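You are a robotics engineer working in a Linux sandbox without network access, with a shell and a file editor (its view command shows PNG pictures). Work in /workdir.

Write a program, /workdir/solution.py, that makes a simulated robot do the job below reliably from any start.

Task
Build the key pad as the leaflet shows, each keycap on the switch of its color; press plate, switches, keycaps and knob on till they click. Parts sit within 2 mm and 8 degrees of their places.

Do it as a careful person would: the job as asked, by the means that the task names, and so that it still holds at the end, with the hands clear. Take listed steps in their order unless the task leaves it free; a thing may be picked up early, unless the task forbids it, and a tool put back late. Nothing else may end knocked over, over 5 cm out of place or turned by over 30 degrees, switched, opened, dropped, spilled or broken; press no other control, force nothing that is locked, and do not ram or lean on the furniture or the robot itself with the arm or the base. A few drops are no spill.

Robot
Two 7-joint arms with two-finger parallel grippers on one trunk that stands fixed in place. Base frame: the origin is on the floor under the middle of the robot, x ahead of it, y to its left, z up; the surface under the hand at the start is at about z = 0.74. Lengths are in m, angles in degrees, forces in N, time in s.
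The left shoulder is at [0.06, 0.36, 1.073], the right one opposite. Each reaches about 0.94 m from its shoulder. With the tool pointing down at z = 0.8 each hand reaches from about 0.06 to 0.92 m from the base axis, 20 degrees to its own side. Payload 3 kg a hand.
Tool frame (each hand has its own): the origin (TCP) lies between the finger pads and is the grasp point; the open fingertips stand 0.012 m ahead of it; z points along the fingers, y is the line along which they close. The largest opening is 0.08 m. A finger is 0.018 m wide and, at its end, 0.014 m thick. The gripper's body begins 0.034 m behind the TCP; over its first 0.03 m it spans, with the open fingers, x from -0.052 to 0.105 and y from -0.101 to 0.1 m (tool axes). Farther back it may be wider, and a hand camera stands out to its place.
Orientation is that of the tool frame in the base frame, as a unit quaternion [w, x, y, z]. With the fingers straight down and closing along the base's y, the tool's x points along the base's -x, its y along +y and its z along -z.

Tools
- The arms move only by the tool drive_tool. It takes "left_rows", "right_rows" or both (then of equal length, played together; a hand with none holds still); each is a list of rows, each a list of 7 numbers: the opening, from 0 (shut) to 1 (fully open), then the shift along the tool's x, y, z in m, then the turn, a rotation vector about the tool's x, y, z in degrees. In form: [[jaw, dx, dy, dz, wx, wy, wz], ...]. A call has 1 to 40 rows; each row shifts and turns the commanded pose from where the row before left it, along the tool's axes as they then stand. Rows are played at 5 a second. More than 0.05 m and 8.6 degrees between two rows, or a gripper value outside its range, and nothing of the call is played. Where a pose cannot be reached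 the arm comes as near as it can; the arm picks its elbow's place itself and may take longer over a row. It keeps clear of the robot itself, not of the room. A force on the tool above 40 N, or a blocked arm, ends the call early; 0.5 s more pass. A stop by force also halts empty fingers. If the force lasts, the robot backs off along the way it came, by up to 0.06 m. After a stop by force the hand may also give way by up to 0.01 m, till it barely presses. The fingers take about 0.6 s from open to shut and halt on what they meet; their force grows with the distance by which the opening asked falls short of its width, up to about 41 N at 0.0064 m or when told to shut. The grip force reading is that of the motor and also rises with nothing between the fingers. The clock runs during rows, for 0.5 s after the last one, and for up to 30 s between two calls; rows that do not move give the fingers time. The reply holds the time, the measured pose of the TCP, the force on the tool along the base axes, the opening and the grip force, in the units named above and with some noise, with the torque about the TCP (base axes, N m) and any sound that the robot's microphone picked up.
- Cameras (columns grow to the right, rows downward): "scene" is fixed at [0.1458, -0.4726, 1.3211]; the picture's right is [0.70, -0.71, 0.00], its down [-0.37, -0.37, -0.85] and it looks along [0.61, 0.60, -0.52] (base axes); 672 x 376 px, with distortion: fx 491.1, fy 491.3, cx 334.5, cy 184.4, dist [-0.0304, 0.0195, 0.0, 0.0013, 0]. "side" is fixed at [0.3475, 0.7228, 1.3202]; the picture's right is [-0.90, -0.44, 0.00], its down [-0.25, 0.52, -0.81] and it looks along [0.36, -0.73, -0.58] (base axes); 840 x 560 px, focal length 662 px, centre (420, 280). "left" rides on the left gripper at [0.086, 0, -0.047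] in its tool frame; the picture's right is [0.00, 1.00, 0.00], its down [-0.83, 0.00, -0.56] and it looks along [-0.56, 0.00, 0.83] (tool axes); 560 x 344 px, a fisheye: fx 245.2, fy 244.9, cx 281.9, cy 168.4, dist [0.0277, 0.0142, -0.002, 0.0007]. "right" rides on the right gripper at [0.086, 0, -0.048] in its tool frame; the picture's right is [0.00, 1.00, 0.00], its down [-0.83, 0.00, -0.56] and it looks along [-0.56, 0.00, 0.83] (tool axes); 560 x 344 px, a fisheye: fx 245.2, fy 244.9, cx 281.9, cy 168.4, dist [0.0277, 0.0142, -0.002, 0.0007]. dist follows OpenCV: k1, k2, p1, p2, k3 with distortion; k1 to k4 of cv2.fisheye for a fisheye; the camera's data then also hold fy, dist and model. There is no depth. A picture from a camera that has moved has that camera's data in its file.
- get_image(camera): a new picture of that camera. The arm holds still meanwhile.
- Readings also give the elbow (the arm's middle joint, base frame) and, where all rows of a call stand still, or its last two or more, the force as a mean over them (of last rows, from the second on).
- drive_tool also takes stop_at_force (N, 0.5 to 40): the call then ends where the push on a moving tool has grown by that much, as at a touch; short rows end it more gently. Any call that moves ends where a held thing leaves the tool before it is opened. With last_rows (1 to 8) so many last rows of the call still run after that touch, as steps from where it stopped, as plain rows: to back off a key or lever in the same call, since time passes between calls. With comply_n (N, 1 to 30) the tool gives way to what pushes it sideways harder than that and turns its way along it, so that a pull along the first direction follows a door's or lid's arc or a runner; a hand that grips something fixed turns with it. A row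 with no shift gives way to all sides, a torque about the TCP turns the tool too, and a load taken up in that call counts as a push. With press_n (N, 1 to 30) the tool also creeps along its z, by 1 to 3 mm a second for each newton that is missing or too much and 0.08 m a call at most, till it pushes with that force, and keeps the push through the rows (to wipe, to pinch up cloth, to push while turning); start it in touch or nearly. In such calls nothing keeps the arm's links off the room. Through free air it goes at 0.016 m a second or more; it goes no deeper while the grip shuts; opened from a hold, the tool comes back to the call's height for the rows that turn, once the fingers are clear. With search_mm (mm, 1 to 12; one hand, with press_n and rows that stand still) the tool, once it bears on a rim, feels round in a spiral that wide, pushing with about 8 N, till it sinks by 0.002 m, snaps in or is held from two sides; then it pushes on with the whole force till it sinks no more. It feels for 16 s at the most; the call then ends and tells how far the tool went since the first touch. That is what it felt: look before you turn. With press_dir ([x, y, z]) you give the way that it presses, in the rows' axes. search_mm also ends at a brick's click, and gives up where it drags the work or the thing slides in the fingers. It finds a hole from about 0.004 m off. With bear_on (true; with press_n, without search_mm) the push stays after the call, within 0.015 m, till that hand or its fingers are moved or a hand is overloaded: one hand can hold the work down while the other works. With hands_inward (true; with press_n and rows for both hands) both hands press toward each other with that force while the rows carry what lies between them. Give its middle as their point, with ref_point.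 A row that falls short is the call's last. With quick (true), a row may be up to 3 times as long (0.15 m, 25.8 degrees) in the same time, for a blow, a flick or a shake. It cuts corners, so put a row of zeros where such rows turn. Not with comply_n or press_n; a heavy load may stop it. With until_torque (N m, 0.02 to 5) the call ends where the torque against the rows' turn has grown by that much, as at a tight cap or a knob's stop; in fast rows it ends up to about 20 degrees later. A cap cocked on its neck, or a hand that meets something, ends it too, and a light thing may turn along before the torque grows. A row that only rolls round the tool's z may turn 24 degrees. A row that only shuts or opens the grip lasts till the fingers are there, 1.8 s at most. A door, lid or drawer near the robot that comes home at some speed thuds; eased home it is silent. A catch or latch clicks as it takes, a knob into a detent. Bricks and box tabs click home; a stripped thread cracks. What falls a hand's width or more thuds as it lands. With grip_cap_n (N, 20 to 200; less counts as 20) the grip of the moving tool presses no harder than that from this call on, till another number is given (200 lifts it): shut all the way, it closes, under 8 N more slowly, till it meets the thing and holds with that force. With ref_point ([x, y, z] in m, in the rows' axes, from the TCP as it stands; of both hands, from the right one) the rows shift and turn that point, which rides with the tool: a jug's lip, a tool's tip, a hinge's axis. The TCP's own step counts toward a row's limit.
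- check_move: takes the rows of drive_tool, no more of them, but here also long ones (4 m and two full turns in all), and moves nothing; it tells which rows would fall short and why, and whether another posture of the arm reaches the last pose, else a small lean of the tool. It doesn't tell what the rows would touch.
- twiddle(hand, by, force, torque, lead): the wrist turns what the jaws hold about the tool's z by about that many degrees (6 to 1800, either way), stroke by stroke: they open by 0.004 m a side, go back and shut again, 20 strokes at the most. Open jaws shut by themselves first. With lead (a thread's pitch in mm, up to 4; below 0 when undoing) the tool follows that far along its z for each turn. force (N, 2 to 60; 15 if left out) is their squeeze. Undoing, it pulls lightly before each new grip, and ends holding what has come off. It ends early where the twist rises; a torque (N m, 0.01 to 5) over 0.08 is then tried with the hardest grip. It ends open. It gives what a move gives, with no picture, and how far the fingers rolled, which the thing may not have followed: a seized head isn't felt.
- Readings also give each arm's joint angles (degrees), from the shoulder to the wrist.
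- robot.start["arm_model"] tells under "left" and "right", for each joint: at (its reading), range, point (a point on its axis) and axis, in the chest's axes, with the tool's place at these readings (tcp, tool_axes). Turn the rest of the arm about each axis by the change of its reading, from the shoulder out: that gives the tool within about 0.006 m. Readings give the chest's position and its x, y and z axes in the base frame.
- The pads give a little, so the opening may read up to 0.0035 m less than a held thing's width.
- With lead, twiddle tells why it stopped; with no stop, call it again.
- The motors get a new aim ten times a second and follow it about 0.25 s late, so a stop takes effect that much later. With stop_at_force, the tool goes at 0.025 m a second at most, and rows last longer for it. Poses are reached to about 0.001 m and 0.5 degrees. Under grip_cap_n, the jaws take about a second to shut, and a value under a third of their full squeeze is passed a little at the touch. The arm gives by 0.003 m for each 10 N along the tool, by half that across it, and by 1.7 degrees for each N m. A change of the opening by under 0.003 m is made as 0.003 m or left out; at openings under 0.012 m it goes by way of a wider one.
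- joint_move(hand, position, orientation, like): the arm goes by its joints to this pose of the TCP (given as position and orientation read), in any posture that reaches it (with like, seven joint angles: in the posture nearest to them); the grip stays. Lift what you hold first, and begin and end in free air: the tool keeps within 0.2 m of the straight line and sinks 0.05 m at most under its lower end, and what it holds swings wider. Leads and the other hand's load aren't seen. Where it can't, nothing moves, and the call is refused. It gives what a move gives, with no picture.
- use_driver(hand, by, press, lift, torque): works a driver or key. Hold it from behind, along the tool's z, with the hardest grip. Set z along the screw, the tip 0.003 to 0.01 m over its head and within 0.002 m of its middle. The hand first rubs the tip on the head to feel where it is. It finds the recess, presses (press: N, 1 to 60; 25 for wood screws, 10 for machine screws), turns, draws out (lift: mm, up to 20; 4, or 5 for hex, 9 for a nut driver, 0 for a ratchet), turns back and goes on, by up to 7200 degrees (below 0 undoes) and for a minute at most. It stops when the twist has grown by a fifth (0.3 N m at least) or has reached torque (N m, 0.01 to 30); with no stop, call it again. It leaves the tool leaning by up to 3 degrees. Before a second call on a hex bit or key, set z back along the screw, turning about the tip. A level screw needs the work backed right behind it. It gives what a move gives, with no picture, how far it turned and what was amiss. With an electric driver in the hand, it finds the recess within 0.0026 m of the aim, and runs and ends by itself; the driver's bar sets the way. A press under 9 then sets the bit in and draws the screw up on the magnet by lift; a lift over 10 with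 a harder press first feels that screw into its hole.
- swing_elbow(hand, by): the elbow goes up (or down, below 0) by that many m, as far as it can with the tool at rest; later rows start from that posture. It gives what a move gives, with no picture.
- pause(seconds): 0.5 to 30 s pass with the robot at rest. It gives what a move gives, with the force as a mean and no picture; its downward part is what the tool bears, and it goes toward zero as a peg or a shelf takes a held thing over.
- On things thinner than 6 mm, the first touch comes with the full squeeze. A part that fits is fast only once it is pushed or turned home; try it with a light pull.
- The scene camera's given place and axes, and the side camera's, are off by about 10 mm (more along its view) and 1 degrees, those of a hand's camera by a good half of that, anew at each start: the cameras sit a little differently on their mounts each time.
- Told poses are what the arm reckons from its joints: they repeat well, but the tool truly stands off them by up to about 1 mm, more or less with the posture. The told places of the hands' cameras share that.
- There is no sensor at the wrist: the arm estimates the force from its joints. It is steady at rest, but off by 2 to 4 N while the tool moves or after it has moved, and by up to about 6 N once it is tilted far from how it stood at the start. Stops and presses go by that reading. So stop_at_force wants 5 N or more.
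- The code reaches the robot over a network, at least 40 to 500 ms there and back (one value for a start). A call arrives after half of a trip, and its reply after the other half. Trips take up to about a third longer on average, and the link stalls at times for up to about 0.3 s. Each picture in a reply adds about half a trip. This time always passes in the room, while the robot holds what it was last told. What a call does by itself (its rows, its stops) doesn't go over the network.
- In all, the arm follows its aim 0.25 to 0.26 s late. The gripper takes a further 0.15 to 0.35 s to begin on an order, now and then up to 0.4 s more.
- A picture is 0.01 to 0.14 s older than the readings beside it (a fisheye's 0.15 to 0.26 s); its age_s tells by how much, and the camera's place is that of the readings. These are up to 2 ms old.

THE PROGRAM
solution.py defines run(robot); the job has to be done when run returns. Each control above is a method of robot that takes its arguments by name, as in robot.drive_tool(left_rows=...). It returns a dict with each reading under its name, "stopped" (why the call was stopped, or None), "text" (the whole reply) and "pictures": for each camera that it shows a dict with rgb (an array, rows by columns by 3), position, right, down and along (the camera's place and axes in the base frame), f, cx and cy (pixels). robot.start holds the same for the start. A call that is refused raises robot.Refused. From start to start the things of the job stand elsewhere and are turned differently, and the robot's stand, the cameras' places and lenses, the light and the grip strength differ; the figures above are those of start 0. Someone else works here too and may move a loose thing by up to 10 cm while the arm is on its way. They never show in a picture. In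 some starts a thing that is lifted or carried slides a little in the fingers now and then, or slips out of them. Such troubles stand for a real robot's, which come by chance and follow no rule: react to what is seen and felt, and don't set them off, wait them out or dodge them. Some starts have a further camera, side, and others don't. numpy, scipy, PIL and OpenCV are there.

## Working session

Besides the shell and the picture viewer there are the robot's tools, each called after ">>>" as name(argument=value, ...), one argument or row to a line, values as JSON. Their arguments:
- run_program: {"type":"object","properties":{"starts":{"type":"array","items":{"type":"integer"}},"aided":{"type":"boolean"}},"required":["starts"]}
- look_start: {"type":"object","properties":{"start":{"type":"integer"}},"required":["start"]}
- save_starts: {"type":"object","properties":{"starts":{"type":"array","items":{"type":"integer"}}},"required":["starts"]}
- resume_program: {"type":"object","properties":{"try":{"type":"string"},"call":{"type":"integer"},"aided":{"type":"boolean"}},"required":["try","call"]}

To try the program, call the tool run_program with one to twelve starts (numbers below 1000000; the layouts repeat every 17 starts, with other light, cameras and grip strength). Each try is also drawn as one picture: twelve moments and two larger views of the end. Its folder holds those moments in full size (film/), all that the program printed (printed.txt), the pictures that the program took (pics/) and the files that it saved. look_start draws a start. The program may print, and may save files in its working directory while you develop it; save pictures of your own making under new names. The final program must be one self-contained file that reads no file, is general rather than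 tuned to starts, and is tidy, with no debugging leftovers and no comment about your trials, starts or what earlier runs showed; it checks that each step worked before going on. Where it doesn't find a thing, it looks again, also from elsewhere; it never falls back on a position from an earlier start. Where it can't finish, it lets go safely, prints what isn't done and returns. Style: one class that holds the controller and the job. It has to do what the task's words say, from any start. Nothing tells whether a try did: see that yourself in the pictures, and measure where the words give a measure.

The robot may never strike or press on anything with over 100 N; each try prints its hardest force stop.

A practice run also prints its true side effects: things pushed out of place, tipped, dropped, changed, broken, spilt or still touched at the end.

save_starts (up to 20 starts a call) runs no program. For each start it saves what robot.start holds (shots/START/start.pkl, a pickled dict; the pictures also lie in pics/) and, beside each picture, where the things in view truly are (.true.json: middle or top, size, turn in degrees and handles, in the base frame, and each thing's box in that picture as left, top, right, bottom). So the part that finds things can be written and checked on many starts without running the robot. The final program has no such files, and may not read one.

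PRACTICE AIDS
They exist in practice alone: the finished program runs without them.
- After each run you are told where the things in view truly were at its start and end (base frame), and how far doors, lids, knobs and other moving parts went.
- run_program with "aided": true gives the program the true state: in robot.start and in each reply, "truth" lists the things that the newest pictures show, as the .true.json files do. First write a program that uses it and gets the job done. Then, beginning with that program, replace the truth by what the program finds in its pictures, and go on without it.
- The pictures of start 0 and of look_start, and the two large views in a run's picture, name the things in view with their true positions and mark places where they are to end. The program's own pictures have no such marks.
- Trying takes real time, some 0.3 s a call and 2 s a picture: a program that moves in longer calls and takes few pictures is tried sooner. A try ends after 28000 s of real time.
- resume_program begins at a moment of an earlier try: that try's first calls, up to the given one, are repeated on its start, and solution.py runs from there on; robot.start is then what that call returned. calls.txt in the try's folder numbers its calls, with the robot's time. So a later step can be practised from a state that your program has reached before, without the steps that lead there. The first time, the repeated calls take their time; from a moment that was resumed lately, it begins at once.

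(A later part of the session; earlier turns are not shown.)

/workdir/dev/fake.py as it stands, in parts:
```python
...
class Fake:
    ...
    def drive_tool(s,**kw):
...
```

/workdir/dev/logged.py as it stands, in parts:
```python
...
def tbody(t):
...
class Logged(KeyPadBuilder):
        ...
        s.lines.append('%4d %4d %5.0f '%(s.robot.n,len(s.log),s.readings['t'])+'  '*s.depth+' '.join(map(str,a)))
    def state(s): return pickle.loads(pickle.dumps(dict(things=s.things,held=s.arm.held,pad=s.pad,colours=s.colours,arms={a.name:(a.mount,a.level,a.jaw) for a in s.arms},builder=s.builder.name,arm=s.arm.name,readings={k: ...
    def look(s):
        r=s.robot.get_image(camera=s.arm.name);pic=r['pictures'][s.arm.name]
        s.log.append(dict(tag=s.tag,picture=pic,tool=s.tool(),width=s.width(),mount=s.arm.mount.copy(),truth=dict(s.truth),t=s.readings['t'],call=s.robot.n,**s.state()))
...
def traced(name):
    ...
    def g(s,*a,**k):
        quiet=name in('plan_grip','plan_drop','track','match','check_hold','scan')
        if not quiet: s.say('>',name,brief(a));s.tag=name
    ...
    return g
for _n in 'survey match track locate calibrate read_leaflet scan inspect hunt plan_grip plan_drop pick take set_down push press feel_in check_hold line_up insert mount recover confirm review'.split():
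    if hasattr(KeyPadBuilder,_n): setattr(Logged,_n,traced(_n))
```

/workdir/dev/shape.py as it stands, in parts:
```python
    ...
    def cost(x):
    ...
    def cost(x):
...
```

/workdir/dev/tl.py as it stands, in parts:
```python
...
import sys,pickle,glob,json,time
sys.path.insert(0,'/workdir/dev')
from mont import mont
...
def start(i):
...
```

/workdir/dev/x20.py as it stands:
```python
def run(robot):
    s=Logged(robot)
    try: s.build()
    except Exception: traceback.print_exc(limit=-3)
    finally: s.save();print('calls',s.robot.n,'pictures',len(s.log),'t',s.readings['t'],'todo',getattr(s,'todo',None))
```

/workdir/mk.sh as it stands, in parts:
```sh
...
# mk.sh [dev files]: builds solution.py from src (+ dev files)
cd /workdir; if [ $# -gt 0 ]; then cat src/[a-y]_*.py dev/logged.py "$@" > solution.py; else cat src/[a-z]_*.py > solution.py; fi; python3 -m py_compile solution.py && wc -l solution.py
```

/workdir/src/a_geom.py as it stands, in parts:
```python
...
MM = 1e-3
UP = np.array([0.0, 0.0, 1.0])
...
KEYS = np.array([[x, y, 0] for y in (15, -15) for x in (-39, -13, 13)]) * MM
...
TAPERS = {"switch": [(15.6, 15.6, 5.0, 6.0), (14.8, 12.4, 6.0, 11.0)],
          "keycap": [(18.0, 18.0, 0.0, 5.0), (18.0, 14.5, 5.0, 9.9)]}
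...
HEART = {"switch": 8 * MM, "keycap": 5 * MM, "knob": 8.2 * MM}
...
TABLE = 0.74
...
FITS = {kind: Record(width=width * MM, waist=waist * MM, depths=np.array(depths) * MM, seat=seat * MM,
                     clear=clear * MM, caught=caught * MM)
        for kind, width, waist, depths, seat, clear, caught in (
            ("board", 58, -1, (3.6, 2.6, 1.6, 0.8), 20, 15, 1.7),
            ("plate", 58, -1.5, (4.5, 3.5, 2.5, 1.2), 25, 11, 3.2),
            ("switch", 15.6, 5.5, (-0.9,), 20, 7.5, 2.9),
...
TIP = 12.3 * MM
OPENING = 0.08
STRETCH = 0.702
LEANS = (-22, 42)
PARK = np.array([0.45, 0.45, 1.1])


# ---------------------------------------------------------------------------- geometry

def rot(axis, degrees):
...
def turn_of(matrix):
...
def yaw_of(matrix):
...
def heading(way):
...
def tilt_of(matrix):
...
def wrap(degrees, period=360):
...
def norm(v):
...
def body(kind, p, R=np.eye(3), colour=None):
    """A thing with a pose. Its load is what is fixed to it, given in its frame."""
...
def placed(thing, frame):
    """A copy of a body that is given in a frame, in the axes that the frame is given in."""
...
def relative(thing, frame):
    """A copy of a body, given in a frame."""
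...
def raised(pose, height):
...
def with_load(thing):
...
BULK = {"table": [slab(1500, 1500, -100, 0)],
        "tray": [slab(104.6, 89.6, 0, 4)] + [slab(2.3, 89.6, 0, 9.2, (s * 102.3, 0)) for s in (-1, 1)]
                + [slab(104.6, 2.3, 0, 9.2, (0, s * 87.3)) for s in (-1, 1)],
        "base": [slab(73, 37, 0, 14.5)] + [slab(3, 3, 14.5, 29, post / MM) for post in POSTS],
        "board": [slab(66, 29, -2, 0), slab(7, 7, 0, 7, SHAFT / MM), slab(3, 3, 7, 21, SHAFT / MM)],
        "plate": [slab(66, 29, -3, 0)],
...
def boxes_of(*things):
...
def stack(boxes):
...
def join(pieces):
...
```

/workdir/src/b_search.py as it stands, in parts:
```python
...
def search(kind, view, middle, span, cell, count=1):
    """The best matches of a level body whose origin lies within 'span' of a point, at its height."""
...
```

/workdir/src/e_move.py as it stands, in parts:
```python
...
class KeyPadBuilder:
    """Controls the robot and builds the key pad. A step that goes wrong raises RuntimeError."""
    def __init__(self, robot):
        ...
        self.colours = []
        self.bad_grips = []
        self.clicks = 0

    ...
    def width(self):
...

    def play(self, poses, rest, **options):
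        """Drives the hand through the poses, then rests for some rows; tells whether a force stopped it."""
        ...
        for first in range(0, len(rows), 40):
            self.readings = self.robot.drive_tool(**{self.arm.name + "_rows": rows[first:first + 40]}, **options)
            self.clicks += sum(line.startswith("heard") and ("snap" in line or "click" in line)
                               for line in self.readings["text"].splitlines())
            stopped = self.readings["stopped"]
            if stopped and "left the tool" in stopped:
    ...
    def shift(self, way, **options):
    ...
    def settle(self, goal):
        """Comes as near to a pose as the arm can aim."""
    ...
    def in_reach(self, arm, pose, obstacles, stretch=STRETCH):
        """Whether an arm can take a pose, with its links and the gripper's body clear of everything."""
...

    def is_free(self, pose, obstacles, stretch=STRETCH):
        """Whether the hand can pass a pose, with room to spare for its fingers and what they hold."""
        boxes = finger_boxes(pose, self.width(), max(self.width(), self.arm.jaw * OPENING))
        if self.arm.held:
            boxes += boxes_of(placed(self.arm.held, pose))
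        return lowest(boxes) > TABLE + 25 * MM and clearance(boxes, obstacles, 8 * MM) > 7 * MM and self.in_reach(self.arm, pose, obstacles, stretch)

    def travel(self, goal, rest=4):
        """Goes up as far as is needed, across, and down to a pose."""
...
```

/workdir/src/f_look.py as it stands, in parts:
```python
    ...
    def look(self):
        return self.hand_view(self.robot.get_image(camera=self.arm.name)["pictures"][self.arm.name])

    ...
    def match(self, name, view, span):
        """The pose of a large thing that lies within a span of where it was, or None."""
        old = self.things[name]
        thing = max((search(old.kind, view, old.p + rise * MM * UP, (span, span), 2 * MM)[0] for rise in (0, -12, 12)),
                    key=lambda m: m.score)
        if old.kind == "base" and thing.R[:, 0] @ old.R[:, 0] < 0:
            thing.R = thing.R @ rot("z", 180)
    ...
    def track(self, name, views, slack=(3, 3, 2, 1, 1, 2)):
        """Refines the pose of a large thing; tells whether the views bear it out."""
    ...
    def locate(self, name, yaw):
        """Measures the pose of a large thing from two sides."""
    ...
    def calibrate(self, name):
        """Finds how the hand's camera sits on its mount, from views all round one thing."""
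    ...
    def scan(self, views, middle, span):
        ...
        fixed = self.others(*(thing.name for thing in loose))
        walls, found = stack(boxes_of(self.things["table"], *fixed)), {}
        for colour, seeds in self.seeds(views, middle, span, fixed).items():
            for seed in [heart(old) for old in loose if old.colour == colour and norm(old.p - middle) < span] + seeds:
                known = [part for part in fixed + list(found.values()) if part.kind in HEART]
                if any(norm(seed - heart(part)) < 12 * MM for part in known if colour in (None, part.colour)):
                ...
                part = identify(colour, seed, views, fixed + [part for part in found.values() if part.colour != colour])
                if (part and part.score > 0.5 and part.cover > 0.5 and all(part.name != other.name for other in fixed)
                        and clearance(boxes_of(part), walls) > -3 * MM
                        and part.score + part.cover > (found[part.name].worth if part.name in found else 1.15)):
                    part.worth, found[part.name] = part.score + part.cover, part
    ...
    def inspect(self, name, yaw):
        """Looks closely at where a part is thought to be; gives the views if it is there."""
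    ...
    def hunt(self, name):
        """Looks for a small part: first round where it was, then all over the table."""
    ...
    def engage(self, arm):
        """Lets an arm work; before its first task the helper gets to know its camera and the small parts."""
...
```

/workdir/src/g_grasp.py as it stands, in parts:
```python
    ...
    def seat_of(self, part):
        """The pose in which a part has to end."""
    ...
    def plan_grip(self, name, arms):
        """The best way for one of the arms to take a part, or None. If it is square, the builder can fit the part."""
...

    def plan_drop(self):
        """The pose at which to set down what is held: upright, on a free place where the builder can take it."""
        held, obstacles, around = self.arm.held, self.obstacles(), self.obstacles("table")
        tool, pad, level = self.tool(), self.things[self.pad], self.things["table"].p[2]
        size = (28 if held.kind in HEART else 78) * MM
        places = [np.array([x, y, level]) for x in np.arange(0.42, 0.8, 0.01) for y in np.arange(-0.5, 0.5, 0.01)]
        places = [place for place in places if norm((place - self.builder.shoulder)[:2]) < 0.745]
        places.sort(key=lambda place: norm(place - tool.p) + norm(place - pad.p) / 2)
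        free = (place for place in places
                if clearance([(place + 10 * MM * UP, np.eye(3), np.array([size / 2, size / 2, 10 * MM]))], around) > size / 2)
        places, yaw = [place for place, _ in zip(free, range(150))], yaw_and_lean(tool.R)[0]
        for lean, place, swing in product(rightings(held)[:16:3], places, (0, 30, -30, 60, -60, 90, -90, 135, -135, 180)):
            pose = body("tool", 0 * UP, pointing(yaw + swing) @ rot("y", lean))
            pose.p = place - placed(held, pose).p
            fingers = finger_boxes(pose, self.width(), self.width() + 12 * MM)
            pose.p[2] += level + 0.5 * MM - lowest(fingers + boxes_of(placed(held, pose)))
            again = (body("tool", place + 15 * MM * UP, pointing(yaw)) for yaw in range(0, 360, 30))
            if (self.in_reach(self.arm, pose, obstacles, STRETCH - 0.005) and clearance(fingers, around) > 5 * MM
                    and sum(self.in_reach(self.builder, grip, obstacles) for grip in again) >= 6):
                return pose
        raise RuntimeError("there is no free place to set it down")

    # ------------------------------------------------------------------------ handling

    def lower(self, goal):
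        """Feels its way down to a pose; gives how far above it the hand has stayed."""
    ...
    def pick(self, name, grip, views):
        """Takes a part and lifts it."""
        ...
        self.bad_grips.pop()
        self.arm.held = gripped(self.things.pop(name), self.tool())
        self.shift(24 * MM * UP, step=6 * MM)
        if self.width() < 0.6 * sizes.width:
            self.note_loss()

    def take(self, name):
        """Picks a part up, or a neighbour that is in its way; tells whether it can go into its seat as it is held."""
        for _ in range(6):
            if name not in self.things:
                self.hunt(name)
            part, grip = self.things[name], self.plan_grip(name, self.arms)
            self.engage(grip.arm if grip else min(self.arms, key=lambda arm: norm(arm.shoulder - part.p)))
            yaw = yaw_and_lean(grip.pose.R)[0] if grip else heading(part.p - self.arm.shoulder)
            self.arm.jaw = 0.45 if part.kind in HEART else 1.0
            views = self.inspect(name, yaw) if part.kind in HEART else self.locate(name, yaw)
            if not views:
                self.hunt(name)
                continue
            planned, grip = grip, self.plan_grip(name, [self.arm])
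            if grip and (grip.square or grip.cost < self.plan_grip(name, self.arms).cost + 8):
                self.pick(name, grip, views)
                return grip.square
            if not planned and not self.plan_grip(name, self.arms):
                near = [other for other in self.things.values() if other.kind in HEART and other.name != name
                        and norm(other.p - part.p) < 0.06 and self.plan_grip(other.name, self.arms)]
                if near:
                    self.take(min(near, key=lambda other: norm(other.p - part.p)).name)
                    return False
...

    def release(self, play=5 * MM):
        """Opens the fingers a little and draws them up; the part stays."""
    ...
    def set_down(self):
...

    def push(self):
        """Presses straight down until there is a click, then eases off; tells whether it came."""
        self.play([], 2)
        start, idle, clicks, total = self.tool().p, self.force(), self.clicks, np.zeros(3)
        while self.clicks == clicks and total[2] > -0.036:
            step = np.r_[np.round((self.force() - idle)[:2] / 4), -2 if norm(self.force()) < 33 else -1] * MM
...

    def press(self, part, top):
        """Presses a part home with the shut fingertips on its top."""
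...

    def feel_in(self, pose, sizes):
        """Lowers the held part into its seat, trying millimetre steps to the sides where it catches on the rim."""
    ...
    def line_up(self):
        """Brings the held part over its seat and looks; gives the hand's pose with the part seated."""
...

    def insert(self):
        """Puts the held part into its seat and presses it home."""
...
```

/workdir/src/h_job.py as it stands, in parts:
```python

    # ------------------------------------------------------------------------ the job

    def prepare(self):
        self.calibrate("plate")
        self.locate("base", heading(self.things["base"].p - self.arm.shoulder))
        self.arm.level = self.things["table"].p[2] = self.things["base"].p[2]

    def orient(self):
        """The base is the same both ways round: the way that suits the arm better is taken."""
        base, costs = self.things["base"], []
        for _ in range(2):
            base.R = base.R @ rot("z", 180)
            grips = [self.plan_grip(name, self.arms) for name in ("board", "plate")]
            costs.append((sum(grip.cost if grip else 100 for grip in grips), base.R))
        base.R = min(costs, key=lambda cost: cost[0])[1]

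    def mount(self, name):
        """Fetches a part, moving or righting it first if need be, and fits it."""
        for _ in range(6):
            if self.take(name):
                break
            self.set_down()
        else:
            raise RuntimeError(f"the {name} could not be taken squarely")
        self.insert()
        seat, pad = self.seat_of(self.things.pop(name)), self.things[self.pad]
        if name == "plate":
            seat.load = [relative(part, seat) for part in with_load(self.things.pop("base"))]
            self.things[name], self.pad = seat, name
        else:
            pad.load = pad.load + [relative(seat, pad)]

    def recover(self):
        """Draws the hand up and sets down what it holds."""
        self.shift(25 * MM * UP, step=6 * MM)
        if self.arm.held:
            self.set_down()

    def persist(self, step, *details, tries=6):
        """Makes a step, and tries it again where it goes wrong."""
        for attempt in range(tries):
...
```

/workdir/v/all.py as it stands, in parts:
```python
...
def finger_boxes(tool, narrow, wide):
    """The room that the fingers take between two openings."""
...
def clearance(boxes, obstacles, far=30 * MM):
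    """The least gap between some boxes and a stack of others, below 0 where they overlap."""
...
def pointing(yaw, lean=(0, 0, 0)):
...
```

```bash
cd /workdir && python3 - <<'E'
def sub(f,a,b):
    s=open(f).read();assert s.count(a)==1,(f,a,s.count(a));open(f,'w').write(s.replace(a,b))
e='src/e_move.py';l='src/f_look.py';g='src/g_grasp.py'
sub(e,'''        self.bad_grips = []
''','''        self.todo = ["the whole pad"]
        self.bad_grips = []
''')
sub(e,'''    def play(self, poses''','''    def call(self, control, **arguments):
        """Uses one of the robot's controls and counts the clicks that were heard."""
        reply = getattr(self.robot, control)(**arguments)
        self.clicks += sum(line.startswith("heard") and ("snap" in line or "click" in line)
                           for line in reply["text"].splitlines())
        return reply

    def play(self, poses''')
sub(e,'''self.robot.drive_tool(**{self.arm.name + "_rows": rows[first:first + 40]}, **options)
            self.clicks += sum(line.startswith("heard") and ("snap" in line or "click" in line)
                               for line in self.readings["text"].splitlines())
''','''self.call("drive_tool", **{self.arm.name + "_rows": rows[first:first + 40]}, **options)
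''')
sub(e,'''        return lowest(boxes) > TABLE + 25 * MM and clearance(boxes, obstacles, 8 * MM) > 7 * MM and self.in_reach(self.arm, pose, obstacles, stretch)''',
'''        return (lowest(boxes) > TABLE + 25 * MM and clearance(boxes, obstacles, 8 * MM) > 7 * MM
                and self.in_reach(self.arm, pose, obstacles, stretch))''')
sub(l,'''self.robot.get_image(camera=self.arm.name)["pictures"]''','''self.call("get_image", camera=self.arm.name)["pictures"]''')
sub(l,'''        thing = max((search(old.kind, view, old.p + rise * MM * UP, (span, span), 2 * MM)[0] for rise in (0, -12, 12)),
                    key=lambda m: m.score)
''','''        levels = TABLE + np.array([4, 16, 28, 40]) * MM if name in self.todo else old.p[2] + np.array([0, -12, 12]) * MM
        thing = max((search(old.kind, view, [*old.p[:2], level], (span, span), 2 * MM)[0] for level in levels),
                    key=lambda m: m.score)
''')
sub(l,'''                        and clearance(boxes_of(part), walls) > -3 * MM
''','''                        and clearance(boxes_of(raised(part, 5 * MM)), walls) > -3 * MM
''')
s=open(g).read()
a=s.index('    def plan_drop(');b=s.index('    # ------------------------------------------------------------------------ handling')
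s=s[:a]+'''    def plan_drop(self):
        """The pose at which to set down what is held: upright, on a free place where the builder can take it."""
        held, obstacles, around = self.arm.held, self.obstacles(), self.obstacles("table")
        tool, pad, level = self.tool(), self.things[self.pad], self.things["table"].p[2]
        size = (14 if held.kind in HEART else 24) * MM
        places = [np.array([x, y, level]) for x in np.arange(0.42, 0.8, 0.012) for y in np.arange(-0.55, 0.55, 0.012)]
        places = [place for place in places if norm((place - self.builder.shoulder)[:2]) < 0.745]
        places.sort(key=lambda place: norm(place - tool.p) + norm(place - pad.p) / 2)
        free = (place for place in places
                if clearance([(place + 10 * MM * UP, np.eye(3), np.array([size, size, 10 * MM]))], around) > size)
        places, yaw = [place for place, _ in zip(free, range(400))], yaw_and_lean(tool.R)[0]
        for lean, place, swing in product(rightings(held)[:16:3], places, (0, 30, -30, 60, -60, 90, -90, 135, -135, 180)):
            pose = body("tool", 0 * UP, pointing(yaw + swing) @ rot("y", lean))
            pose.p = place - placed(held, pose).p
            pose.p[2] += level + 0.5 * MM - lowest(self.front_boxes(pose, 12 * MM))
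            again = (body("tool", place + 15 * MM * UP, pointing(yaw)) for yaw in range(0, 360, 30))
            if (clearance(self.front_boxes(pose, 12 * MM), around) > 5 * MM
                    and self.in_reach(self.arm, pose, obstacles, STRETCH - 0.005)
                    and sum(self.in_reach(self.builder, grip, obstacles) for grip in again) >= 6):
                return pose
        raise RuntimeError("there is no free place to set it down")

'''+s[b:]
s=s.replace('''        self.arm.held = gripped(self.things.pop(name), self.tool())
''','''        self.arm.held = gripped(self.things.pop(name), self.tool())
        self.arm.held.chances = grip.square * (2 if part.kind in HEART else 4)
''')
a=s.index('    def take(');b=s.index('    def release(')
s=s[:a]+'''    def take(self, name):
        """Looks at a part and picks it up, or else a neighbour that is in its way."""
        part, planned = self.things[name], self.plan_grip(name, self.arms)
        self.engage(planned.arm if planned else min(self.arms, key=lambda arm: norm(arm.shoulder - part.p)))
        yaw = yaw_and_lean(planned.pose.R)[0] if planned else heading(part.p - self.arm.shoulder)
        self.arm.jaw = 0.45 if part.kind in HEART else 1.0
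        views = self.inspect(name, yaw) if part.kind in HEART else self.locate(name, yaw)
        if not views:
            return self.hunt(name)
        if name == self.todo[0] and part.kind != "switch" and self.arm is self.builder and self.is_seated(name, views):
            return self.finish(name)
        grip, best = self.plan_grip(name, [self.arm]), self.plan_grip(name, self.arms)
        if grip and (grip.square or grip.cost < best.cost + 8):
            return self.pick(name, grip, views)
        if not planned and not best:
            near = [other for other in self.things.values() if other.kind in HEART and other.name != name
                    and norm(other.p - part.p) < 0.06 and self.plan_grip(other.name, self.arms)]
            if not near:
                raise RuntimeError(f"there is no way to take hold of the {name}")
            self.take(min(near, key=lambda other: norm(other.p - part.p)).name)

'''+s[b:]
a=s.index('    def press(');b=s.index('    def feel_in(')
s=s[:a]+'''    def press(self, part):
        """Presses a part home with the shut fingertips on its top; tells whether it has clicked."""
        seat, top = self.seat_of(part), BULK[part.kind][0][1][2] * MM
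        swings = (pointing(yaw_of(seat.R) + swing) for swing in (0, 180))
        pose = min((body("tool", seat.p + (top + TIP) * UP, R) for R in swings), key=lambda pose: norm(
            turn_of(pose.R.T @ self.tool().R)))
        self.arm.jaw = 0
        self.travel(raised(pose, 20 * MM), rest=6)
        self.settle(raised(pose, (4 + 10 * (part.kind == "knob")) * MM))
        self.lower(raised(pose, 1 * MM))
        clicked = self.push()
        self.shift(28 * MM * UP, step=7 * MM)
        return clicked

'''+s[b:]
a=s.index('    def insert(')
s=s[:a]+'''    def is_seated(self, name, views):
        """Whether the views show that a part lies in its seat, pressed home or not."""
        part = self.things[name]
        if norm(part.p - self.seat_of(part).p) > 20 * MM or not self.track(self.pad, views):
            return False
        off, small = relative(part, self.seat_of(part)), part.kind in HEART
        return (norm(off.p[:2]) < 2 * MM and off.p[2] < FITS[part.kind].caught + 0.8 * MM * small
                and tilt_of(off.R) < (12 if small else 1.1 if name == "board" else 1.8)
                and (name == "knob" or abs(wrap(yaw_of(off.R), 90 if small else 360)) < 8))

    def note_fitted(self, name):
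        """From now on a part belongs to the pad."""
        seat, pad = self.seat_of(self.things.pop(name)), self.things[self.pad]
        if name == "plate":
            seat.load = [relative(part, seat) for part in with_load(self.things.pop("base"))]
            self.things[name], self.pad = seat, name
        else:
            pad.load = pad.load + [relative(seat, pad)]
        self.todo.remove(name)

    def finish(self, name):
        """Presses home a part that lies in its seat. The board only lies on the posts."""
        if name != "board" and not self.press(self.things[name]):
            raise RuntimeError(f"the {name} doesn't click in")
        self.note_fitted(name)

    def insert(self):
        """Puts the held part into its seat. If it doesn't click in from the fingers, it is left lying there."""
        held, clicks = self.arm.held, self.clicks
        held.chances -= 1
        pose = self.line_up()
        if held.kind == "keycap" and any(other.kind == "keycap" and norm(other.p - KEYS[self.colours.index(held.colour)]
                                                                         )[()] < 0 for other in []):
            pass
        crowded = clearance(finger_boxes(pose, self.width(), self.width()), self.obstacles("table")) < -1 * MM
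        if crowded and held.kind == "keycap":
            self.settle(raised(pose, 7.2 * MM))
        else:
            self.feel_in(pose, FITS[held.kind])
            if held.kind in HEART and self.clicks == clicks and not self.push() and held.kind == "switch":
                raise RuntimeError(f"the {held.name} doesn't click in")
        self.things[held.name] = self.release(3.4 * MM if held.colour else 6 * MM)
        if self.clicks > clicks:
            self.note_fitted(held.name)
'''
s=s.replace('''        if held.kind == "keycap" and any(other.kind == "keycap" and norm(other.p - KEYS[self.colours.index(held.colour)]
                                                                         )[()] < 0 for other in []):
            pass
''','')
open(g,'w').write(s)
sub(e,'''    def is_free(self, pose, obstacles, stretch=STRETCH):
        """Whether the hand can pass a pose, with room to spare for its fingers and what they hold."""
        boxes = finger_boxes(pose, self.width(), max(self.width(), self.arm.jaw * OPENING))
        if self.arm.held:
            boxes += boxes_of(placed(self.arm.held, pose))
''','''    def front_boxes(self, pose, play):
        """The room that the fingers take if they open by some play, with what they hold."""
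        held = boxes_of(placed(self.arm.held, pose)) if self.arm.held else []
        return finger_boxes(pose, self.width(), self.width() + play) + held

    def is_free(self, pose, obstacles, stretch=STRETCH):
        """Whether the hand can pass a pose, with room to spare for its fingers and what they hold."""
        boxes = self.front_boxes(pose, max(self.arm.jaw * OPENING - self.width(), 0))
''')
open('src/h_job.py','w').write('''
    # ------------------------------------------------------------------------ the job

    def prepare(self):
        """The builder gets to know its camera, the large parts and the table's height."""
        views, tray = self.calibrate("plate"), self.arm.name + " tray"
        self.things[tray] = self.match(tray, views[0], 0.03) or self.things[tray]
        self.track(tray, views, (4, 4, 4, 0.3, 0.3, 2))
        self.locate("base", heading(self.things["base"].p - self.arm.shoulder))
        self.arm.level = self.things["table"].p[2] = self.things["base"].p[2]

    def orient(self):
        """The base is the same both ways round: the way that suits the arm better is taken."""
        base, costs = self.things["base"], []
        for _ in range(2):
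            base.R = base.R @ rot("z", 180)
            grips = [self.plan_grip(name, self.arms) for name in ("board", "plate")]
            costs.append((sum(grip.cost if grip else 100 for grip in grips), base.R))
        base.R = min(costs, key=lambda cost: cost[0])[1]

    def advance(self, name):
        """Makes the next step toward fitting a part: finding, taking, moving or righting it, putting it in."""
        held = self.arm.held
        if held and held.name == name and held.chances:
            self.insert()
        elif held:
            self.set_down()
        elif name in self.things:
            self.take(name)
        else:
            self.hunt(name)

    def recover(self):
        """Draws the hand up if it is near something."""
        if not self.is_free(self.tool(), self.obstacles(), 1):
            self.shift(25 * MM * UP, step=6 * MM)

    def attempt(self, step, *details):
        """Makes a step; tells whether it went well."""
        try:
            step(*details)
            return True
        except (RuntimeError, self.robot.Refused) as trouble:
            print(f"Trouble: {trouble}.")
            if step != self.recover:
                self.attempt(self.recover)
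            return False

    def build(self):
        """Follows the leaflet's steps for as long as they succeed."""
        self.attempt(self.survey)
        for step in (self.prepare, self.read_leaflet):
            if not any(self.attempt(step) for _ in range(3)):
                return
        self.orient()
        self.todo = ["board", "plate"] + [f"{colour} {kind}" for kind in TAPERS for colour in self.colours] + ["knob"]
        for name in list(self.todo):
            for _ in range(PATIENCE):
                self.attempt(self.advance, name)
                if name not in self.todo:
                    break
            else:
                return

    def leave(self):
        """Sets down what is still held, clears the hand away and says how the job stands."""
        if self.arm.held:
            self.attempt(self.set_down)
        self.attempt(self.park)
        print("Not done: " + ", ".join(self.todo) + "." if self.todo else "The key pad is built.")
''')
open('src/z_run.py','w').write('''

def run(robot):
    builder = KeyPadBuilder(robot)
    builder.build()
    builder.leave()
''')
sub('src/a_geom.py','''PARK = np.array([0.45, 0.45, 1.1])
''','''PARK = np.array([0.45, 0.45, 1.1])
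# The most steps that are spent on one part.
PATIENCE = 30
''')
d='dev/logged.py'
sub(d,"r=s.robot.get_image(camera=s.arm.name)","r=s.call('get_image',camera=s.arm.name)")
sub(d,"mount recover confirm review","is_seated finish recover review")
sub(d,"'check_hold','scan')","'check_hold','scan','is_seated')")
sub(d,"    try: s.build()\n","    try: s.build();s.leave()\n")
sub(d,"colours=s.colours,","colours=s.colours,todo=s.todo,")
E
cat dev/x20.py; ./mk.sh dev/x20.py; cd dev; python3 - <<'E'
from tl import *
for i in range(17):
    s,V,T=start(i);b=tbody(T['pad base']);p=tbody(T['switch plate']);sh=np.array([.06,.36*np.sign(b.p[1])])
    print(i,b.p[:2],round(yaw_of(b.R)),'d %.3f'%norm(b.p[:2]-sh),p.p[:2],'d %.3f'%norm(p.p[:2]-sh))
E
```

```text
def run(robot):
    s=Logged(robot)
    try: s.build()
    except Exception: traceback.print_exc(limit=-3)
    finally: s.save();print('calls',s.robot.n,'pictures',len(s.log),'t',s.readings['t'],'todo',getattr(s,'todo',None))
1538 solution.py
0 [0.651 0.102] -152 d 0.645 [0.643 0.328] d 0.584
1 [ 0.735 -0.081] -10 d 0.730 [ 0.745 -0.33 ] d 0.686
2 [0.667 0.123] -30 d 0.652 [0.64  0.329] d 0.581
3 [0.72  0.118] -87 d 0.703 [0.651 0.312] d 0.593
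4 [ 0.637 -0.224] 172 d 0.593 [ 0.705 -0.405] d 0.647
5 [ 0.648 -0.075] 101 d 0.653 [ 0.705 -0.265] d 0.652
6 [ 0.71  -0.095] -74 d 0.702 [ 0.757 -0.317] d 0.698
7 [ 0.696 -0.146] -29 d 0.671 [ 0.755 -0.365] d 0.695
8 [ 0.67  -0.168] -34 d 0.640 [ 0.699 -0.352] d 0.639
9 [ 0.714 -0.223] -90 d 0.668 [ 0.758 -0.416] d 0.700
10 [ 0.686 -0.084] 152 d 0.684 [ 0.752 -0.312] d 0.694
11 [ 0.704 -0.112] -64 d 0.690 [ 0.759 -0.299] d 0.702
12 [ 0.705 -0.133] 12 d 0.684 [ 0.755 -0.307] d 0.697
13 [ 0.698 -0.241] 159 d 0.649 [ 0.759 -0.415] d 0.701
14 [ 0.613 -0.122] -83 d 0.602 [ 0.705 -0.315] d 0.647
15 [0.701 0.12 ] -111 d 0.684 [0.645 0.315] d 0.587
16 [ 0.669 -0.141] -172 d 0.647 [ 0.703 -0.368] d 0.643Traceback (most recent call last):
  File "<stdin>", line 254, in <module>
  File "<stdin>", line 2, in sub
AssertionError: ('dev/logged.py', '    try: s.build()\n', 0)
```

```bash
cd /workdir && cat > dev/ed.py <<'E'
def sub(f,a,b):
    f={'a':'src/a_geom.py','b':'src/b_search.py','c':'src/c_parts.py','d':'src/d_space.py','e':'src/e_move.py','f':'src/f_look.py','g':'src/g_grasp.py','h':'src/h_job.py','L':'dev/logged.py'}.get(f,f)
    f='/workdir/'+f;s=open(f).read();assert s.count(a)==1,(f,a,s.count(a));open(f,'w').write(s.replace(a,b))
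def between(f,a,b,new):
    f={'a':'src/a_geom.py','b':'src/b_search.py','c':'src/c_parts.py','d':'src/d_space.py','e':'src/e_move.py','f':'src/f_look.py','g':'src/g_grasp.py','h':'src/h_job.py','L':'dev/logged.py'}.get(f,f)
    f='/workdir/'+f;s=open(f).read();i=s.index(a);j=s.index(b,i+1) if b else len(s);open(f,'w').write(s[:i]+new+s[j:])
E
cd dev && python3 - <<'E'
from ed import *
sub('dev/x20.py',"    try: s.build()\n","    try: s.build();s.leave()\n")
sub('L',"colours=s.colours,","colours=s.colours,todo=s.todo,")
sub('f','''        walls, found = stack(boxes_of(self.things["table"], *fixed)), {}
''','''        walls, found = stack(boxes_of(self.things["table"], *fixed)), {}
        taken = [part.name for part in fixed]
        fixed = [part for part in fixed if part.name != self.todo[0].replace("keycap", "switch")]
''')
sub('f','all(part.name != other.name for other in fixed)','part.name not in taken')
sub('g','''    def push(self):
        """Presses straight down until there is a click, then eases off; tells whether it came."""''','''    def push(self, seated):
        """Presses straight down toward a pose until there is a click, then eases off; tells whether it came."""''')
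sub('g','while self.clicks == clicks and total[2] > -0.036:','while self.clicks == clicks and total[2] > -0.045 and self.tool().p[2] > seated.p[2] - 4 * MM:')
sub('g','clicked = self.push()','clicked = self.push(pose)')
sub('g','not self.push() and','not self.push(pose) and')
E
cd .. && ./mk.sh dev/x20.py
```

```text
1540 solution.py
```

>>> run_program(
  starts=[0,4,7],
  aided=true,
)

```text
start 0: the program ran to its end; ended at 668 s after 366 calls; force stops 0; side effects: none; picture: runs/024_start0/film.png
truly, at the start (base frame, m): pad base middle [0.651, 0.102, 0.754], turned -152.0 degrees; pad circuit board middle [0.735, 0.304, 0.768], turned -105.0 degrees; switch plate middle [0.643, 0.328, 0.757], turned -105.0 degrees; red switch middle [0.648, -0.072, 0.752], turned 47.0 degrees; yellow switch middle [0.737, -0.028, 0.752], turned -27.0 degrees; blue switch middle [0.882, -0.189, 0.748], turned 142.0 degrees; green switch middle [0.65, -0.033, 0.752], turned -176.0 degrees; orange switch middle [0.684, -0.037, 0.752], turned -94.0 degrees; purple switch middle [0.574, -0.118, 0.748], turned -18.0 degrees; red keycap middle [0.76, -0.09, 0.749], turned 170.0 degrees; yellow keycap middle [0.762, -0.125, 0.749], turned -90.0 degrees; blue keycap middle [0.736, -0.167, 0.749], turned 76.0 degrees; green keycap middle [0.662, -0.123, 0.749], turned -113.0 degrees; orange keycap middle [0.647, -0.166, 0.749], turned 104.0 degrees; purple keycap middle [0.722, -0.124, 0.749], turned -35.0 degrees; volume knob middle [0.616, -0.126, 0.752], turned -19.0 degrees
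truly, at the end (base frame, m): pad base middle [0.648, 0.109, 0.754], turned -152.0 degrees; pad circuit board middle [0.648, 0.109, 0.77], turned -152.0 degrees; switch plate middle [0.643, 0.328, 0.757], turned -105.0 degrees; red switch middle [0.648, -0.072, 0.752], turned 47.0 degrees; yellow switch middle [0.737, -0.028, 0.752], turned -27.0 degrees; blue switch middle [0.882, -0.189, 0.748], turned 142.0 degrees; green switch middle [0.65, -0.033, 0.752], turned -176.0 degrees; orange switch middle [0.684, -0.037, 0.752], turned -94.0 degrees; purple switch middle [0.574, -0.118, 0.748], turned -18.0 degrees; red keycap middle [0.76, -0.09, 0.749], turned 170.0 degrees; yellow keycap middle [0.762, -0.125, 0.749], turned -90.0 degrees; blue keycap middle [0.736, -0.167, 0.749], turned 76.0 degrees; green keycap middle [0.662, -0.123, 0.749], turned -113.0 degrees; orange keycap middle [0.647, -0.166, 0.749], turned 104.0 degrees; purple keycap middle [0.722, -0.124, 0.749], turned -35.0 degrees; volume knob middle [0.616, -0.126, 0.752], turned -19.0 degrees
Not done: board, plate, red switch, yellow switch, blue switch, green switch, orange switch, purple switch, red keycap, yellow keycap, blue keycap, green keycap, orange keycap, purple keycap, knob.
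calls 366 pictures 86 t 667.8 todo ['board', 'plate', 'red switch', 'yellow switch', 'blue switch', 'green switch', 'orange switch', 'purple switch', 'red keycap', 'yellow keycap', 'blue keycap', 'green keycap', 'orange keycap', 'purple keycap', 'knob']

start 4: the program ran to its end; ended at 758 s after 403 calls; force stops 0; side effects: none; picture: runs/024_start4/film.png
truly, at the start (base frame, m): pad base middle [0.637, -0.224, 0.754], turned 172.0 degrees; pad circuit board middle [0.61, -0.404, 0.768], turned 89.0 degrees; switch plate middle [0.705, -0.405, 0.757], turned 89.0 degrees; red switch middle [0.75, -0.026, 0.752], turned -5.0 degrees; yellow switch middle [0.735, 0.025, 0.752], turned 90.0 degrees; blue switch middle [0.703, -0.002, 0.752], turned 122.0 degrees; green switch middle [0.735, -0.063, 0.752], turned 90.0 degrees; orange switch middle [0.774, -0.098, 0.748], turned -127.0 degrees; purple switch middle [0.593, 0.073, 0.752], turned 162.0 degrees; red keycap middle [0.663, 0.003, 0.749], turned -123.0 degrees; yellow keycap middle [0.717, 0.071, 0.749], turned -1.0 degrees; blue keycap middle [0.645, 0.07, 0.749], turned 163.0 degrees; green keycap middle [0.678, -0.036, 0.749], turned 24.0 degrees; orange keycap middle [0.604, 0.037, 0.749], turned -150.0 degrees; purple keycap middle [0.741, -0.109, 0.745], turned -85.0 degrees; volume knob middle [0.601, -0.024, 0.752], turned -14.0 degrees
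truly, at the end (base frame, m): pad base middle [0.636, -0.23, 0.754], turned 172.0 degrees; pad circuit board middle [0.635, -0.29, 0.762], turned -3.0 degrees; switch plate middle [0.703, -0.407, 0.757], turned 89.0 degrees; red switch middle [0.75, -0.026, 0.752], turned -5.0 degrees; yellow switch middle [0.735, 0.025, 0.752], turned 90.0 degrees; blue switch middle [0.703, -0.002, 0.752], turned 122.0 degrees; green switch middle [0.735, -0.063, 0.752], turned 90.0 degrees; orange switch middle [0.774, -0.098, 0.748], turned -127.0 degrees; purple switch middle [0.593, 0.073, 0.752], turned 162.0 degrees; red keycap middle [0.663, 0.003, 0.749], turned -123.0 degrees; yellow keycap middle [0.717, 0.071, 0.749], turned -1.0 degrees; blue keycap middle [0.645, 0.07, 0.749], turned 163.0 degrees; green keycap middle [0.678, -0.036, 0.749], turned 24.0 degrees; orange keycap middle [0.604, 0.037, 0.749], turned -150.0 degrees; purple keycap middle [0.741, -0.109, 0.745], turned -85.0 degrees; volume knob middle [0.601, -0.024, 0.752], turned -14.0 degrees
Trouble: the board has slipped out of the fingers.
Trouble: the views of the board don't agree.
Trouble: the hand has met something on its way.
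Trouble: the fingers have not taken hold of the board.
Trouble: a finger has met something beside the board.
Trouble: a finger has met something beside the board.
Trouble: the fingers have not taken hold of the board.
Trouble: the board is not to be seen.
Trouble: a finger has met something beside the board.
Trouble: a finger has met something beside the board.
Trouble: the fingers have not taken hold of the board.
Trouble: a finger has met something beside the board.
Trouble: a finger has met something beside the board.
Trouble: a finger has met something beside the board.
Trouble: the board is not to be seen.
Trouble: a finger has met something beside the board.
Trouble: a finger has met something beside the board.
Not done: board, plate, red switch, yellow switch, blue switch, green switch, orange switch, purple switch, red keycap, yellow keycap, blue keycap, green keycap, orange keycap, purple keycap, knob.
calls 403 pictures 103 t 757.9 todo ['board', 'plate', 'red switch', 'yellow switch', 'blue switch', 'green switch', 'orange switch', 'purple switch', 'red keycap', 'yellow keycap', 'blue keycap', 'green keycap', 'orange keycap', 'purple keycap', 'knob']

start 7: the program ran to its end; ended at 854 s after 456 calls; force stops 0; side effects: none; picture: runs/024_start7/film.png
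truly, at the start (base frame, m): pad base middle [0.696, -0.146, 0.754], turned -29.0 degrees; pad circuit board middle [0.647, -0.447, 0.764], turned -102.0 degrees; switch plate middle [0.755, -0.365, 0.757], turned 90.0 degrees; red switch middle [0.793, 0.121, 0.752], turned 40.0 degrees; yellow switch middle [0.597, 0.064, 0.748], turned -180.0 degrees; blue switch middle [0.68, 0.039, 0.752], turned 72.0 degrees; green switch middle [0.769, 0.027, 0.752], turned 81.0 degrees; orange switch middle [0.758, -0.027, 0.752], turned 149.0 degrees; purple switch middle [0.661, 0.074, 0.752], turned 9.0 degrees; red keycap middle [0.801, 0.071, 0.749], turned -103.0 degrees; yellow keycap middle [0.586, -0.054, 0.745], turned -156.0 degrees; blue keycap middle [0.719, 0.029, 0.749], turned -69.0 degrees; green keycap middle [0.732, 0.069, 0.749], turned 25.0 degrees; orange keycap middle [0.654, 0.114, 0.749], turned 109.0 degrees; purple keycap middle [0.683, -0.03, 0.749], turned -179.0 degrees; volume knob middle [0.748, 0.119, 0.752], turned -161.0 degrees
truly, at the end (base frame, m): pad base middle [0.696, -0.146, 0.754], turned -29.0 degrees; pad circuit board middle [0.658, -0.195, 0.759], turned -29.0 degrees; switch plate middle [0.755, -0.365, 0.757], turned 90.0 degrees; red switch middle [0.793, 0.121, 0.752], turned 40.0 degrees; yellow switch middle [0.597, 0.064, 0.748], turned -180.0 degrees; blue switch middle [0.68, 0.039, 0.752], turned 72.0 degrees; green switch middle [0.769, 0.027, 0.752], turned 81.0 degrees; orange switch middle [0.758, -0.027, 0.752], turned 149.0 degrees; purple switch middle [0.661, 0.074, 0.752], turned 9.0 degrees; red keycap middle [0.801, 0.071, 0.749], turned -103.0 degrees; yellow keycap middle [0.586, -0.054, 0.745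], turned -156.0 degrees; blue keycap middle [0.719, 0.029, 0.749], turned -69.0 degrees; green keycap middle [0.732, 0.069, 0.749], turned 25.0 degrees; orange keycap middle [0.654, 0.114, 0.749], turned 109.0 degrees; purple keycap middle [0.683, -0.03, 0.749], turned -179.0 degrees; volume knob middle [0.748, 0.119, 0.752], turned -161.0 degrees
Trouble: a finger has met something beside the board.
Trouble: the views of the board don't agree.
Trouble: the board doesn't go in.
Trouble: the board doesn't go in.
Trouble: the board doesn't go in.
Trouble: the board doesn't go in.
Trouble: a finger has met something beside the board.
Trouble: the board has slipped out of the fingers.
Trouble: the fingers have not taken hold of the board.
Trouble: the fingers have not taken hold of the board.
Trouble: the fingers have not taken hold of the board.
Trouble: the fingers have not taken hold of the board.
Trouble: the fingers have not taken hold of the board.
Trouble: the fingers have not taken hold of the board.
Trouble: the fingers have not taken hold of the board.
Trouble: the fingers have not taken hold of the board.
Trouble: the fingers have not taken hold of the board.
Trouble: the fingers have not taken hold of the board.
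Trouble: the fingers have not taken hold of the board.
Trouble: the fingers have not taken hold of the board.
Trouble: the fingers have not taken hold of the board.
Trouble: the fingers have not taken hold of the board.
Trouble: the fingers have not taken hold of the board.
Trouble: the fingers have not taken hold of the board.
Trouble: the fingers have not taken hold of the board.
Not done: board, plate, red switch, yellow switch, blue switch, green switch, orange switch, purple switch, red keycap, yellow keycap, blue keycap, green keycap, orange keycap, purple keycap, knob.
calls 456 pictures 90 t 853.4 todo ['board', 'plate', 'red switch', 'yellow switch', 'blue switch', 'green switch', 'orange switch', 'purple switch', 'red keycap', 'yellow keycap', 'blue keycap', 'green keycap', 'orange keycap', 'purple keycap', 'knob']
```

```bash
cd /workdir && cat > dev/tr.sh <<'E'
#!/bin/bash
# tr.sh run [from-call] [lines] [m]  (m: with motion lines)
f=/workdir/runs/$1/trace.txt
awk -v a=${2:-0} '{ if ($1 ~ /^[0-9]+$/) on=($1>=a); if (on) print }' $f | if [ -z "$4" ]; then grep -v ' \. [lr] '; else cat; fi | grep -v '< plan_grip' | sed -E 's/ +/ /g' | cut -c1-190 | head -${3:-40}
E
chmod +x dev/tr.sh; dev/tr.sh 024_start0 0 75 m
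```

```text
 0 0 0 > survey []
 1 0 7 . r 7 [ 450.1 -450.1 1099.8] F [-0.1 -0.5 -0.4] w80.1 
 1 0 7 > calibrate [plate]
 2 0 11 . l 10 [662.5 322.4 833.9] F [ 0.6 -0.2 1.1] w80.1 
 3 1 11 < match plate <plate [643.89 326.99 750.2 ] y-104.5 t0.9 s1.00> (0.3s)
 4 1 13 . l 4 [667.3 317.5 825.1] F [ 0.7 -0.4 2.5] w80.1 
 6 2 17 . l 9 [580.1 290.3 825.6] F [ 0.2 -0.8 1.2] w80.1 
 8 3 19 . l 5 [716.6 318.3 823.9] F [ 0.9 -0. 0.8] w80.1 
 10 4 23 . l 7 [655.2 297.1 818.9] F [ 0.6 -0.6 1.6] w80.1 
 12 5 26 . l 11 [615.3 270.4 834.2] F [0.5 0. 1.1] w80.1 
 14 6 29 . l 5 [622.4 390.8 833.6] F [ 0.7 -1. 0.5] w80.1 
 16 7 32 . l 8 [625.6 345.1 833.1] F [-1.6 0. 2.2] w80.1 
 17 8 32 < calibrate <plate [643.53 329.1 758.26] y-105.0 t0.1 s1.00> mount [ 0.63 4.99 -6.77] [0.38 0.43 0.8 ] (1.1s)
 17 8 32 < match left tray <tray [687.55 317.27 742.01] y165.0 t0.1 s0.98> (0.1s)
 17 8 32 < track left tray True <tray [687.03 317.52 742.21] y165.0 t0.1 s0.97> (0.1s)
 17 8 32 > locate [base, -24.7]
 18 8 38 . l 18 [641.9 53.8 826.7] F [ 1.5 -0.1 2.3] w80.1 
 19 9 38 < match base <base [651.74 102.9 739.33] y27.6 t0.3 s0.87> (0.2s)
 20 9 40 . l 4 [675.3 130.9 824.2] F [ 1. -0.7 0.8] w80.1 
 21 10 40 < track base True <base [651.67 103.01 739.4 ] y27.6 t0.1 s0.91> (0.0s)
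 21 10 40 < locate <base [651.67 103.01 739.4 ] y27.6 t0.1 s0.91> (0.3s)
 21 10 40 > read_leaflet []
 22 10 43 . l 5 [780. 67.6 889.1] F [0.3 0.2 0.3] w80.1 
 23 11 43 < track leaflet True <leaflet [849.72 161.55 740.13] y-92.7 t0.0 s0.88> (0.0s)
 23 11 43 > take [board]
 23 11 43 > locate [board, -104]
 24 11 48 . l 15 [694.8 299.2 841.2] F [ 0.8 -0.8 2.2] w80.1 
 25 12 48 < match board <board [735.36 304.92 757.56] y-105.0 t0.3 s1.00> (0.7s)
 26 12 51 . l 4 [765.8 286.6 842.6] F [-0.8 1.6 1.2] w80.1 
 27 13 51 < track board True <board [735.54 304.55 756.92] y-105.0 t0.3 s0.99> (0.0s)
 27 13 51 < locate <board [735.54 304.55 756.92] y-105.0 t0.3 s0.99> (0.8s)
 27 13 51 < is_seated board False (0.0s)
 27 13 51 > pick [board, <grip left sq1 c0.6 o66.0 [735.57 304.57 764.62] y-105 l0>, [<>, <>]]
 28 13 53 . l 3 [736.3 304.9 797.2] F [ 0.4 -0.7 0.7] w66.0 
 30 14 56 . l 5 [735.5 305.7 777.3] F [ 0.1 -1.3 1.2] w66.0 
 31 14 57 . l 1 [735.3 304.2 776.3] F [0.4 1.1 1.5] w66.0 
 32 14 59 . l 7 [735.7 304.3 764.4] F [0.4 1.1 2.3] w66.0 
 33 14 61 . l 0 [735.7 304.3 764.4] F [0.5 1. 2.4] w56.7 
 34 14 64 . l 5 [735.6 304.3 787.7] F [-0.4 -0.4 0.1] w56.7 
 34 14 64 < pick None <board [ 0.2 -0. 7.36] y180.0 t179.8 s0.00> (0.1s)
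 34 14 64 > insert []
 34 14 64 > line_up []
 34 14 64 > locate [base, -152.4]
 35 14 68 . l 14 [596.6 187.7 804.8] F [ 0.3 -0.3 0.7] w56.7 
 36 15 68 < match base <base [651.95 102.82 738.92] y-152.3 t0.2 s0.96> (0.2s)
 37 15 72 . l 15 [688.5 9.4 802.8] F [ 0.3 0.7 -0.2] w56.7 
 38 16 72 < track base True <base [651.83 103.08 739.16] y-152.3 t0.3 s0.88> (0.0s)
 38 16 72 < locate <base [651.83 103.08 739.16] y-152.3 t0.3 s0.88> (0.3s)
 38 16 72 < check_hold [<board [ 0.5 -0.17 7.18] y179.9 t179.6 s0.00>, 1] <board [ 0.2 -0. 7.36] y180.0 t179.8 s0.00> true [-0.66 0.14 6.6 ] t0 (0.0s)
 39 16 75 . l 8 [651.4 103.1 794.6] F [ 0.4 -0.5 0.5] w56.7 
 39 16 75 < line_up <tool [651.52 102.94 766.52] y27.7 t179.6 s0.00> (0.4s)
 39 16 75 > feel_in [<tool [651.52 102.94 766.52] y27.7 t179.6 s0.00>, <>]
 40 16 77 . l 3 [651.7 103. 782.1] F [ 0.3 -0.6 1.6] w56.7 
 41 16 80 . l 9 [652.1 103.2 766.6] F [-1.6 1.6 3.6] w56.7 
 42 16 81 . l 1 [652. 103.2 766.8] F [-0. 1.5 1.4] w56.7 
 43 16 83 . l 0 [652. 103.2 766.9] F [-0.4 1.7 0.8] w62.7 
 44 16 85 . l 5 [651.7 103. 794.8] F [ 1. -0.9 -1.4] w62.7 
 44 16 85 > take [board]
 44 16 85 > locate [board, -152.5]
 45 16 87 . l 3 [627. 130.4 844. ] F [-0.5 -0.1 0.9] w79.8 
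 46 17 87 < match board <board [652.24 103.96 759.4 ] y-152.3 t0.3 s1.00> (0.6s)
 47 17 90 . l 4 [660. 67.8 845.3] F [ 0.9 -0.2 0.6] w79.8 
 48 18 90 < track board True <board [652.06 103.74 759.05] y-152.4 t0.1 s1.00> (0.0s)
 48 18 90 < locate <board [652.06 103.74 759.05] y-152.4 t0.1 s1.00> (0.7s)
 48 18 90 < track base False <base [651.83 103.08 739.16] y-152.3 t0.3 s0.88> (0.0s)
 48 18 90 < is_seated board False (0.0s)
 48 18 90 > pick [board, <grip left sq1 c2.8 o66.0 [652.08 103.74 768.75] y-152 l0>, [<>, <>]]
 49 18 92 . l 3 [652.6 103.7 800.3] F [-0.1 -0.4 1.5] w65.7 
 51 19 94 . l 5 [650.9 103.5 780.6] F [-0.2 -0.2 1.4] w65.7 
 52 19 96 . l 1 [651.7 104. 780.5] F [-0.7 0.3 1.3] w65.7 
 53 19 98 . l 7 [651.7 104. 768.3] F [0.5 0.2 1.4] w65.7 
 54 19 100 . l 0 [651.7 104. 768.4] F [0.7 1.5 1.7] w56.7 
 55 19 103 . l 5 [651.7 103.9 792.7] F [-0.6 0.1 0.8] w56.7 
 55 19 103 < pick None <board [ 0.19 -0. 9.42] y180.0 t179.7 s0.00> (0.1s)
 55 19 103 > insert []
```

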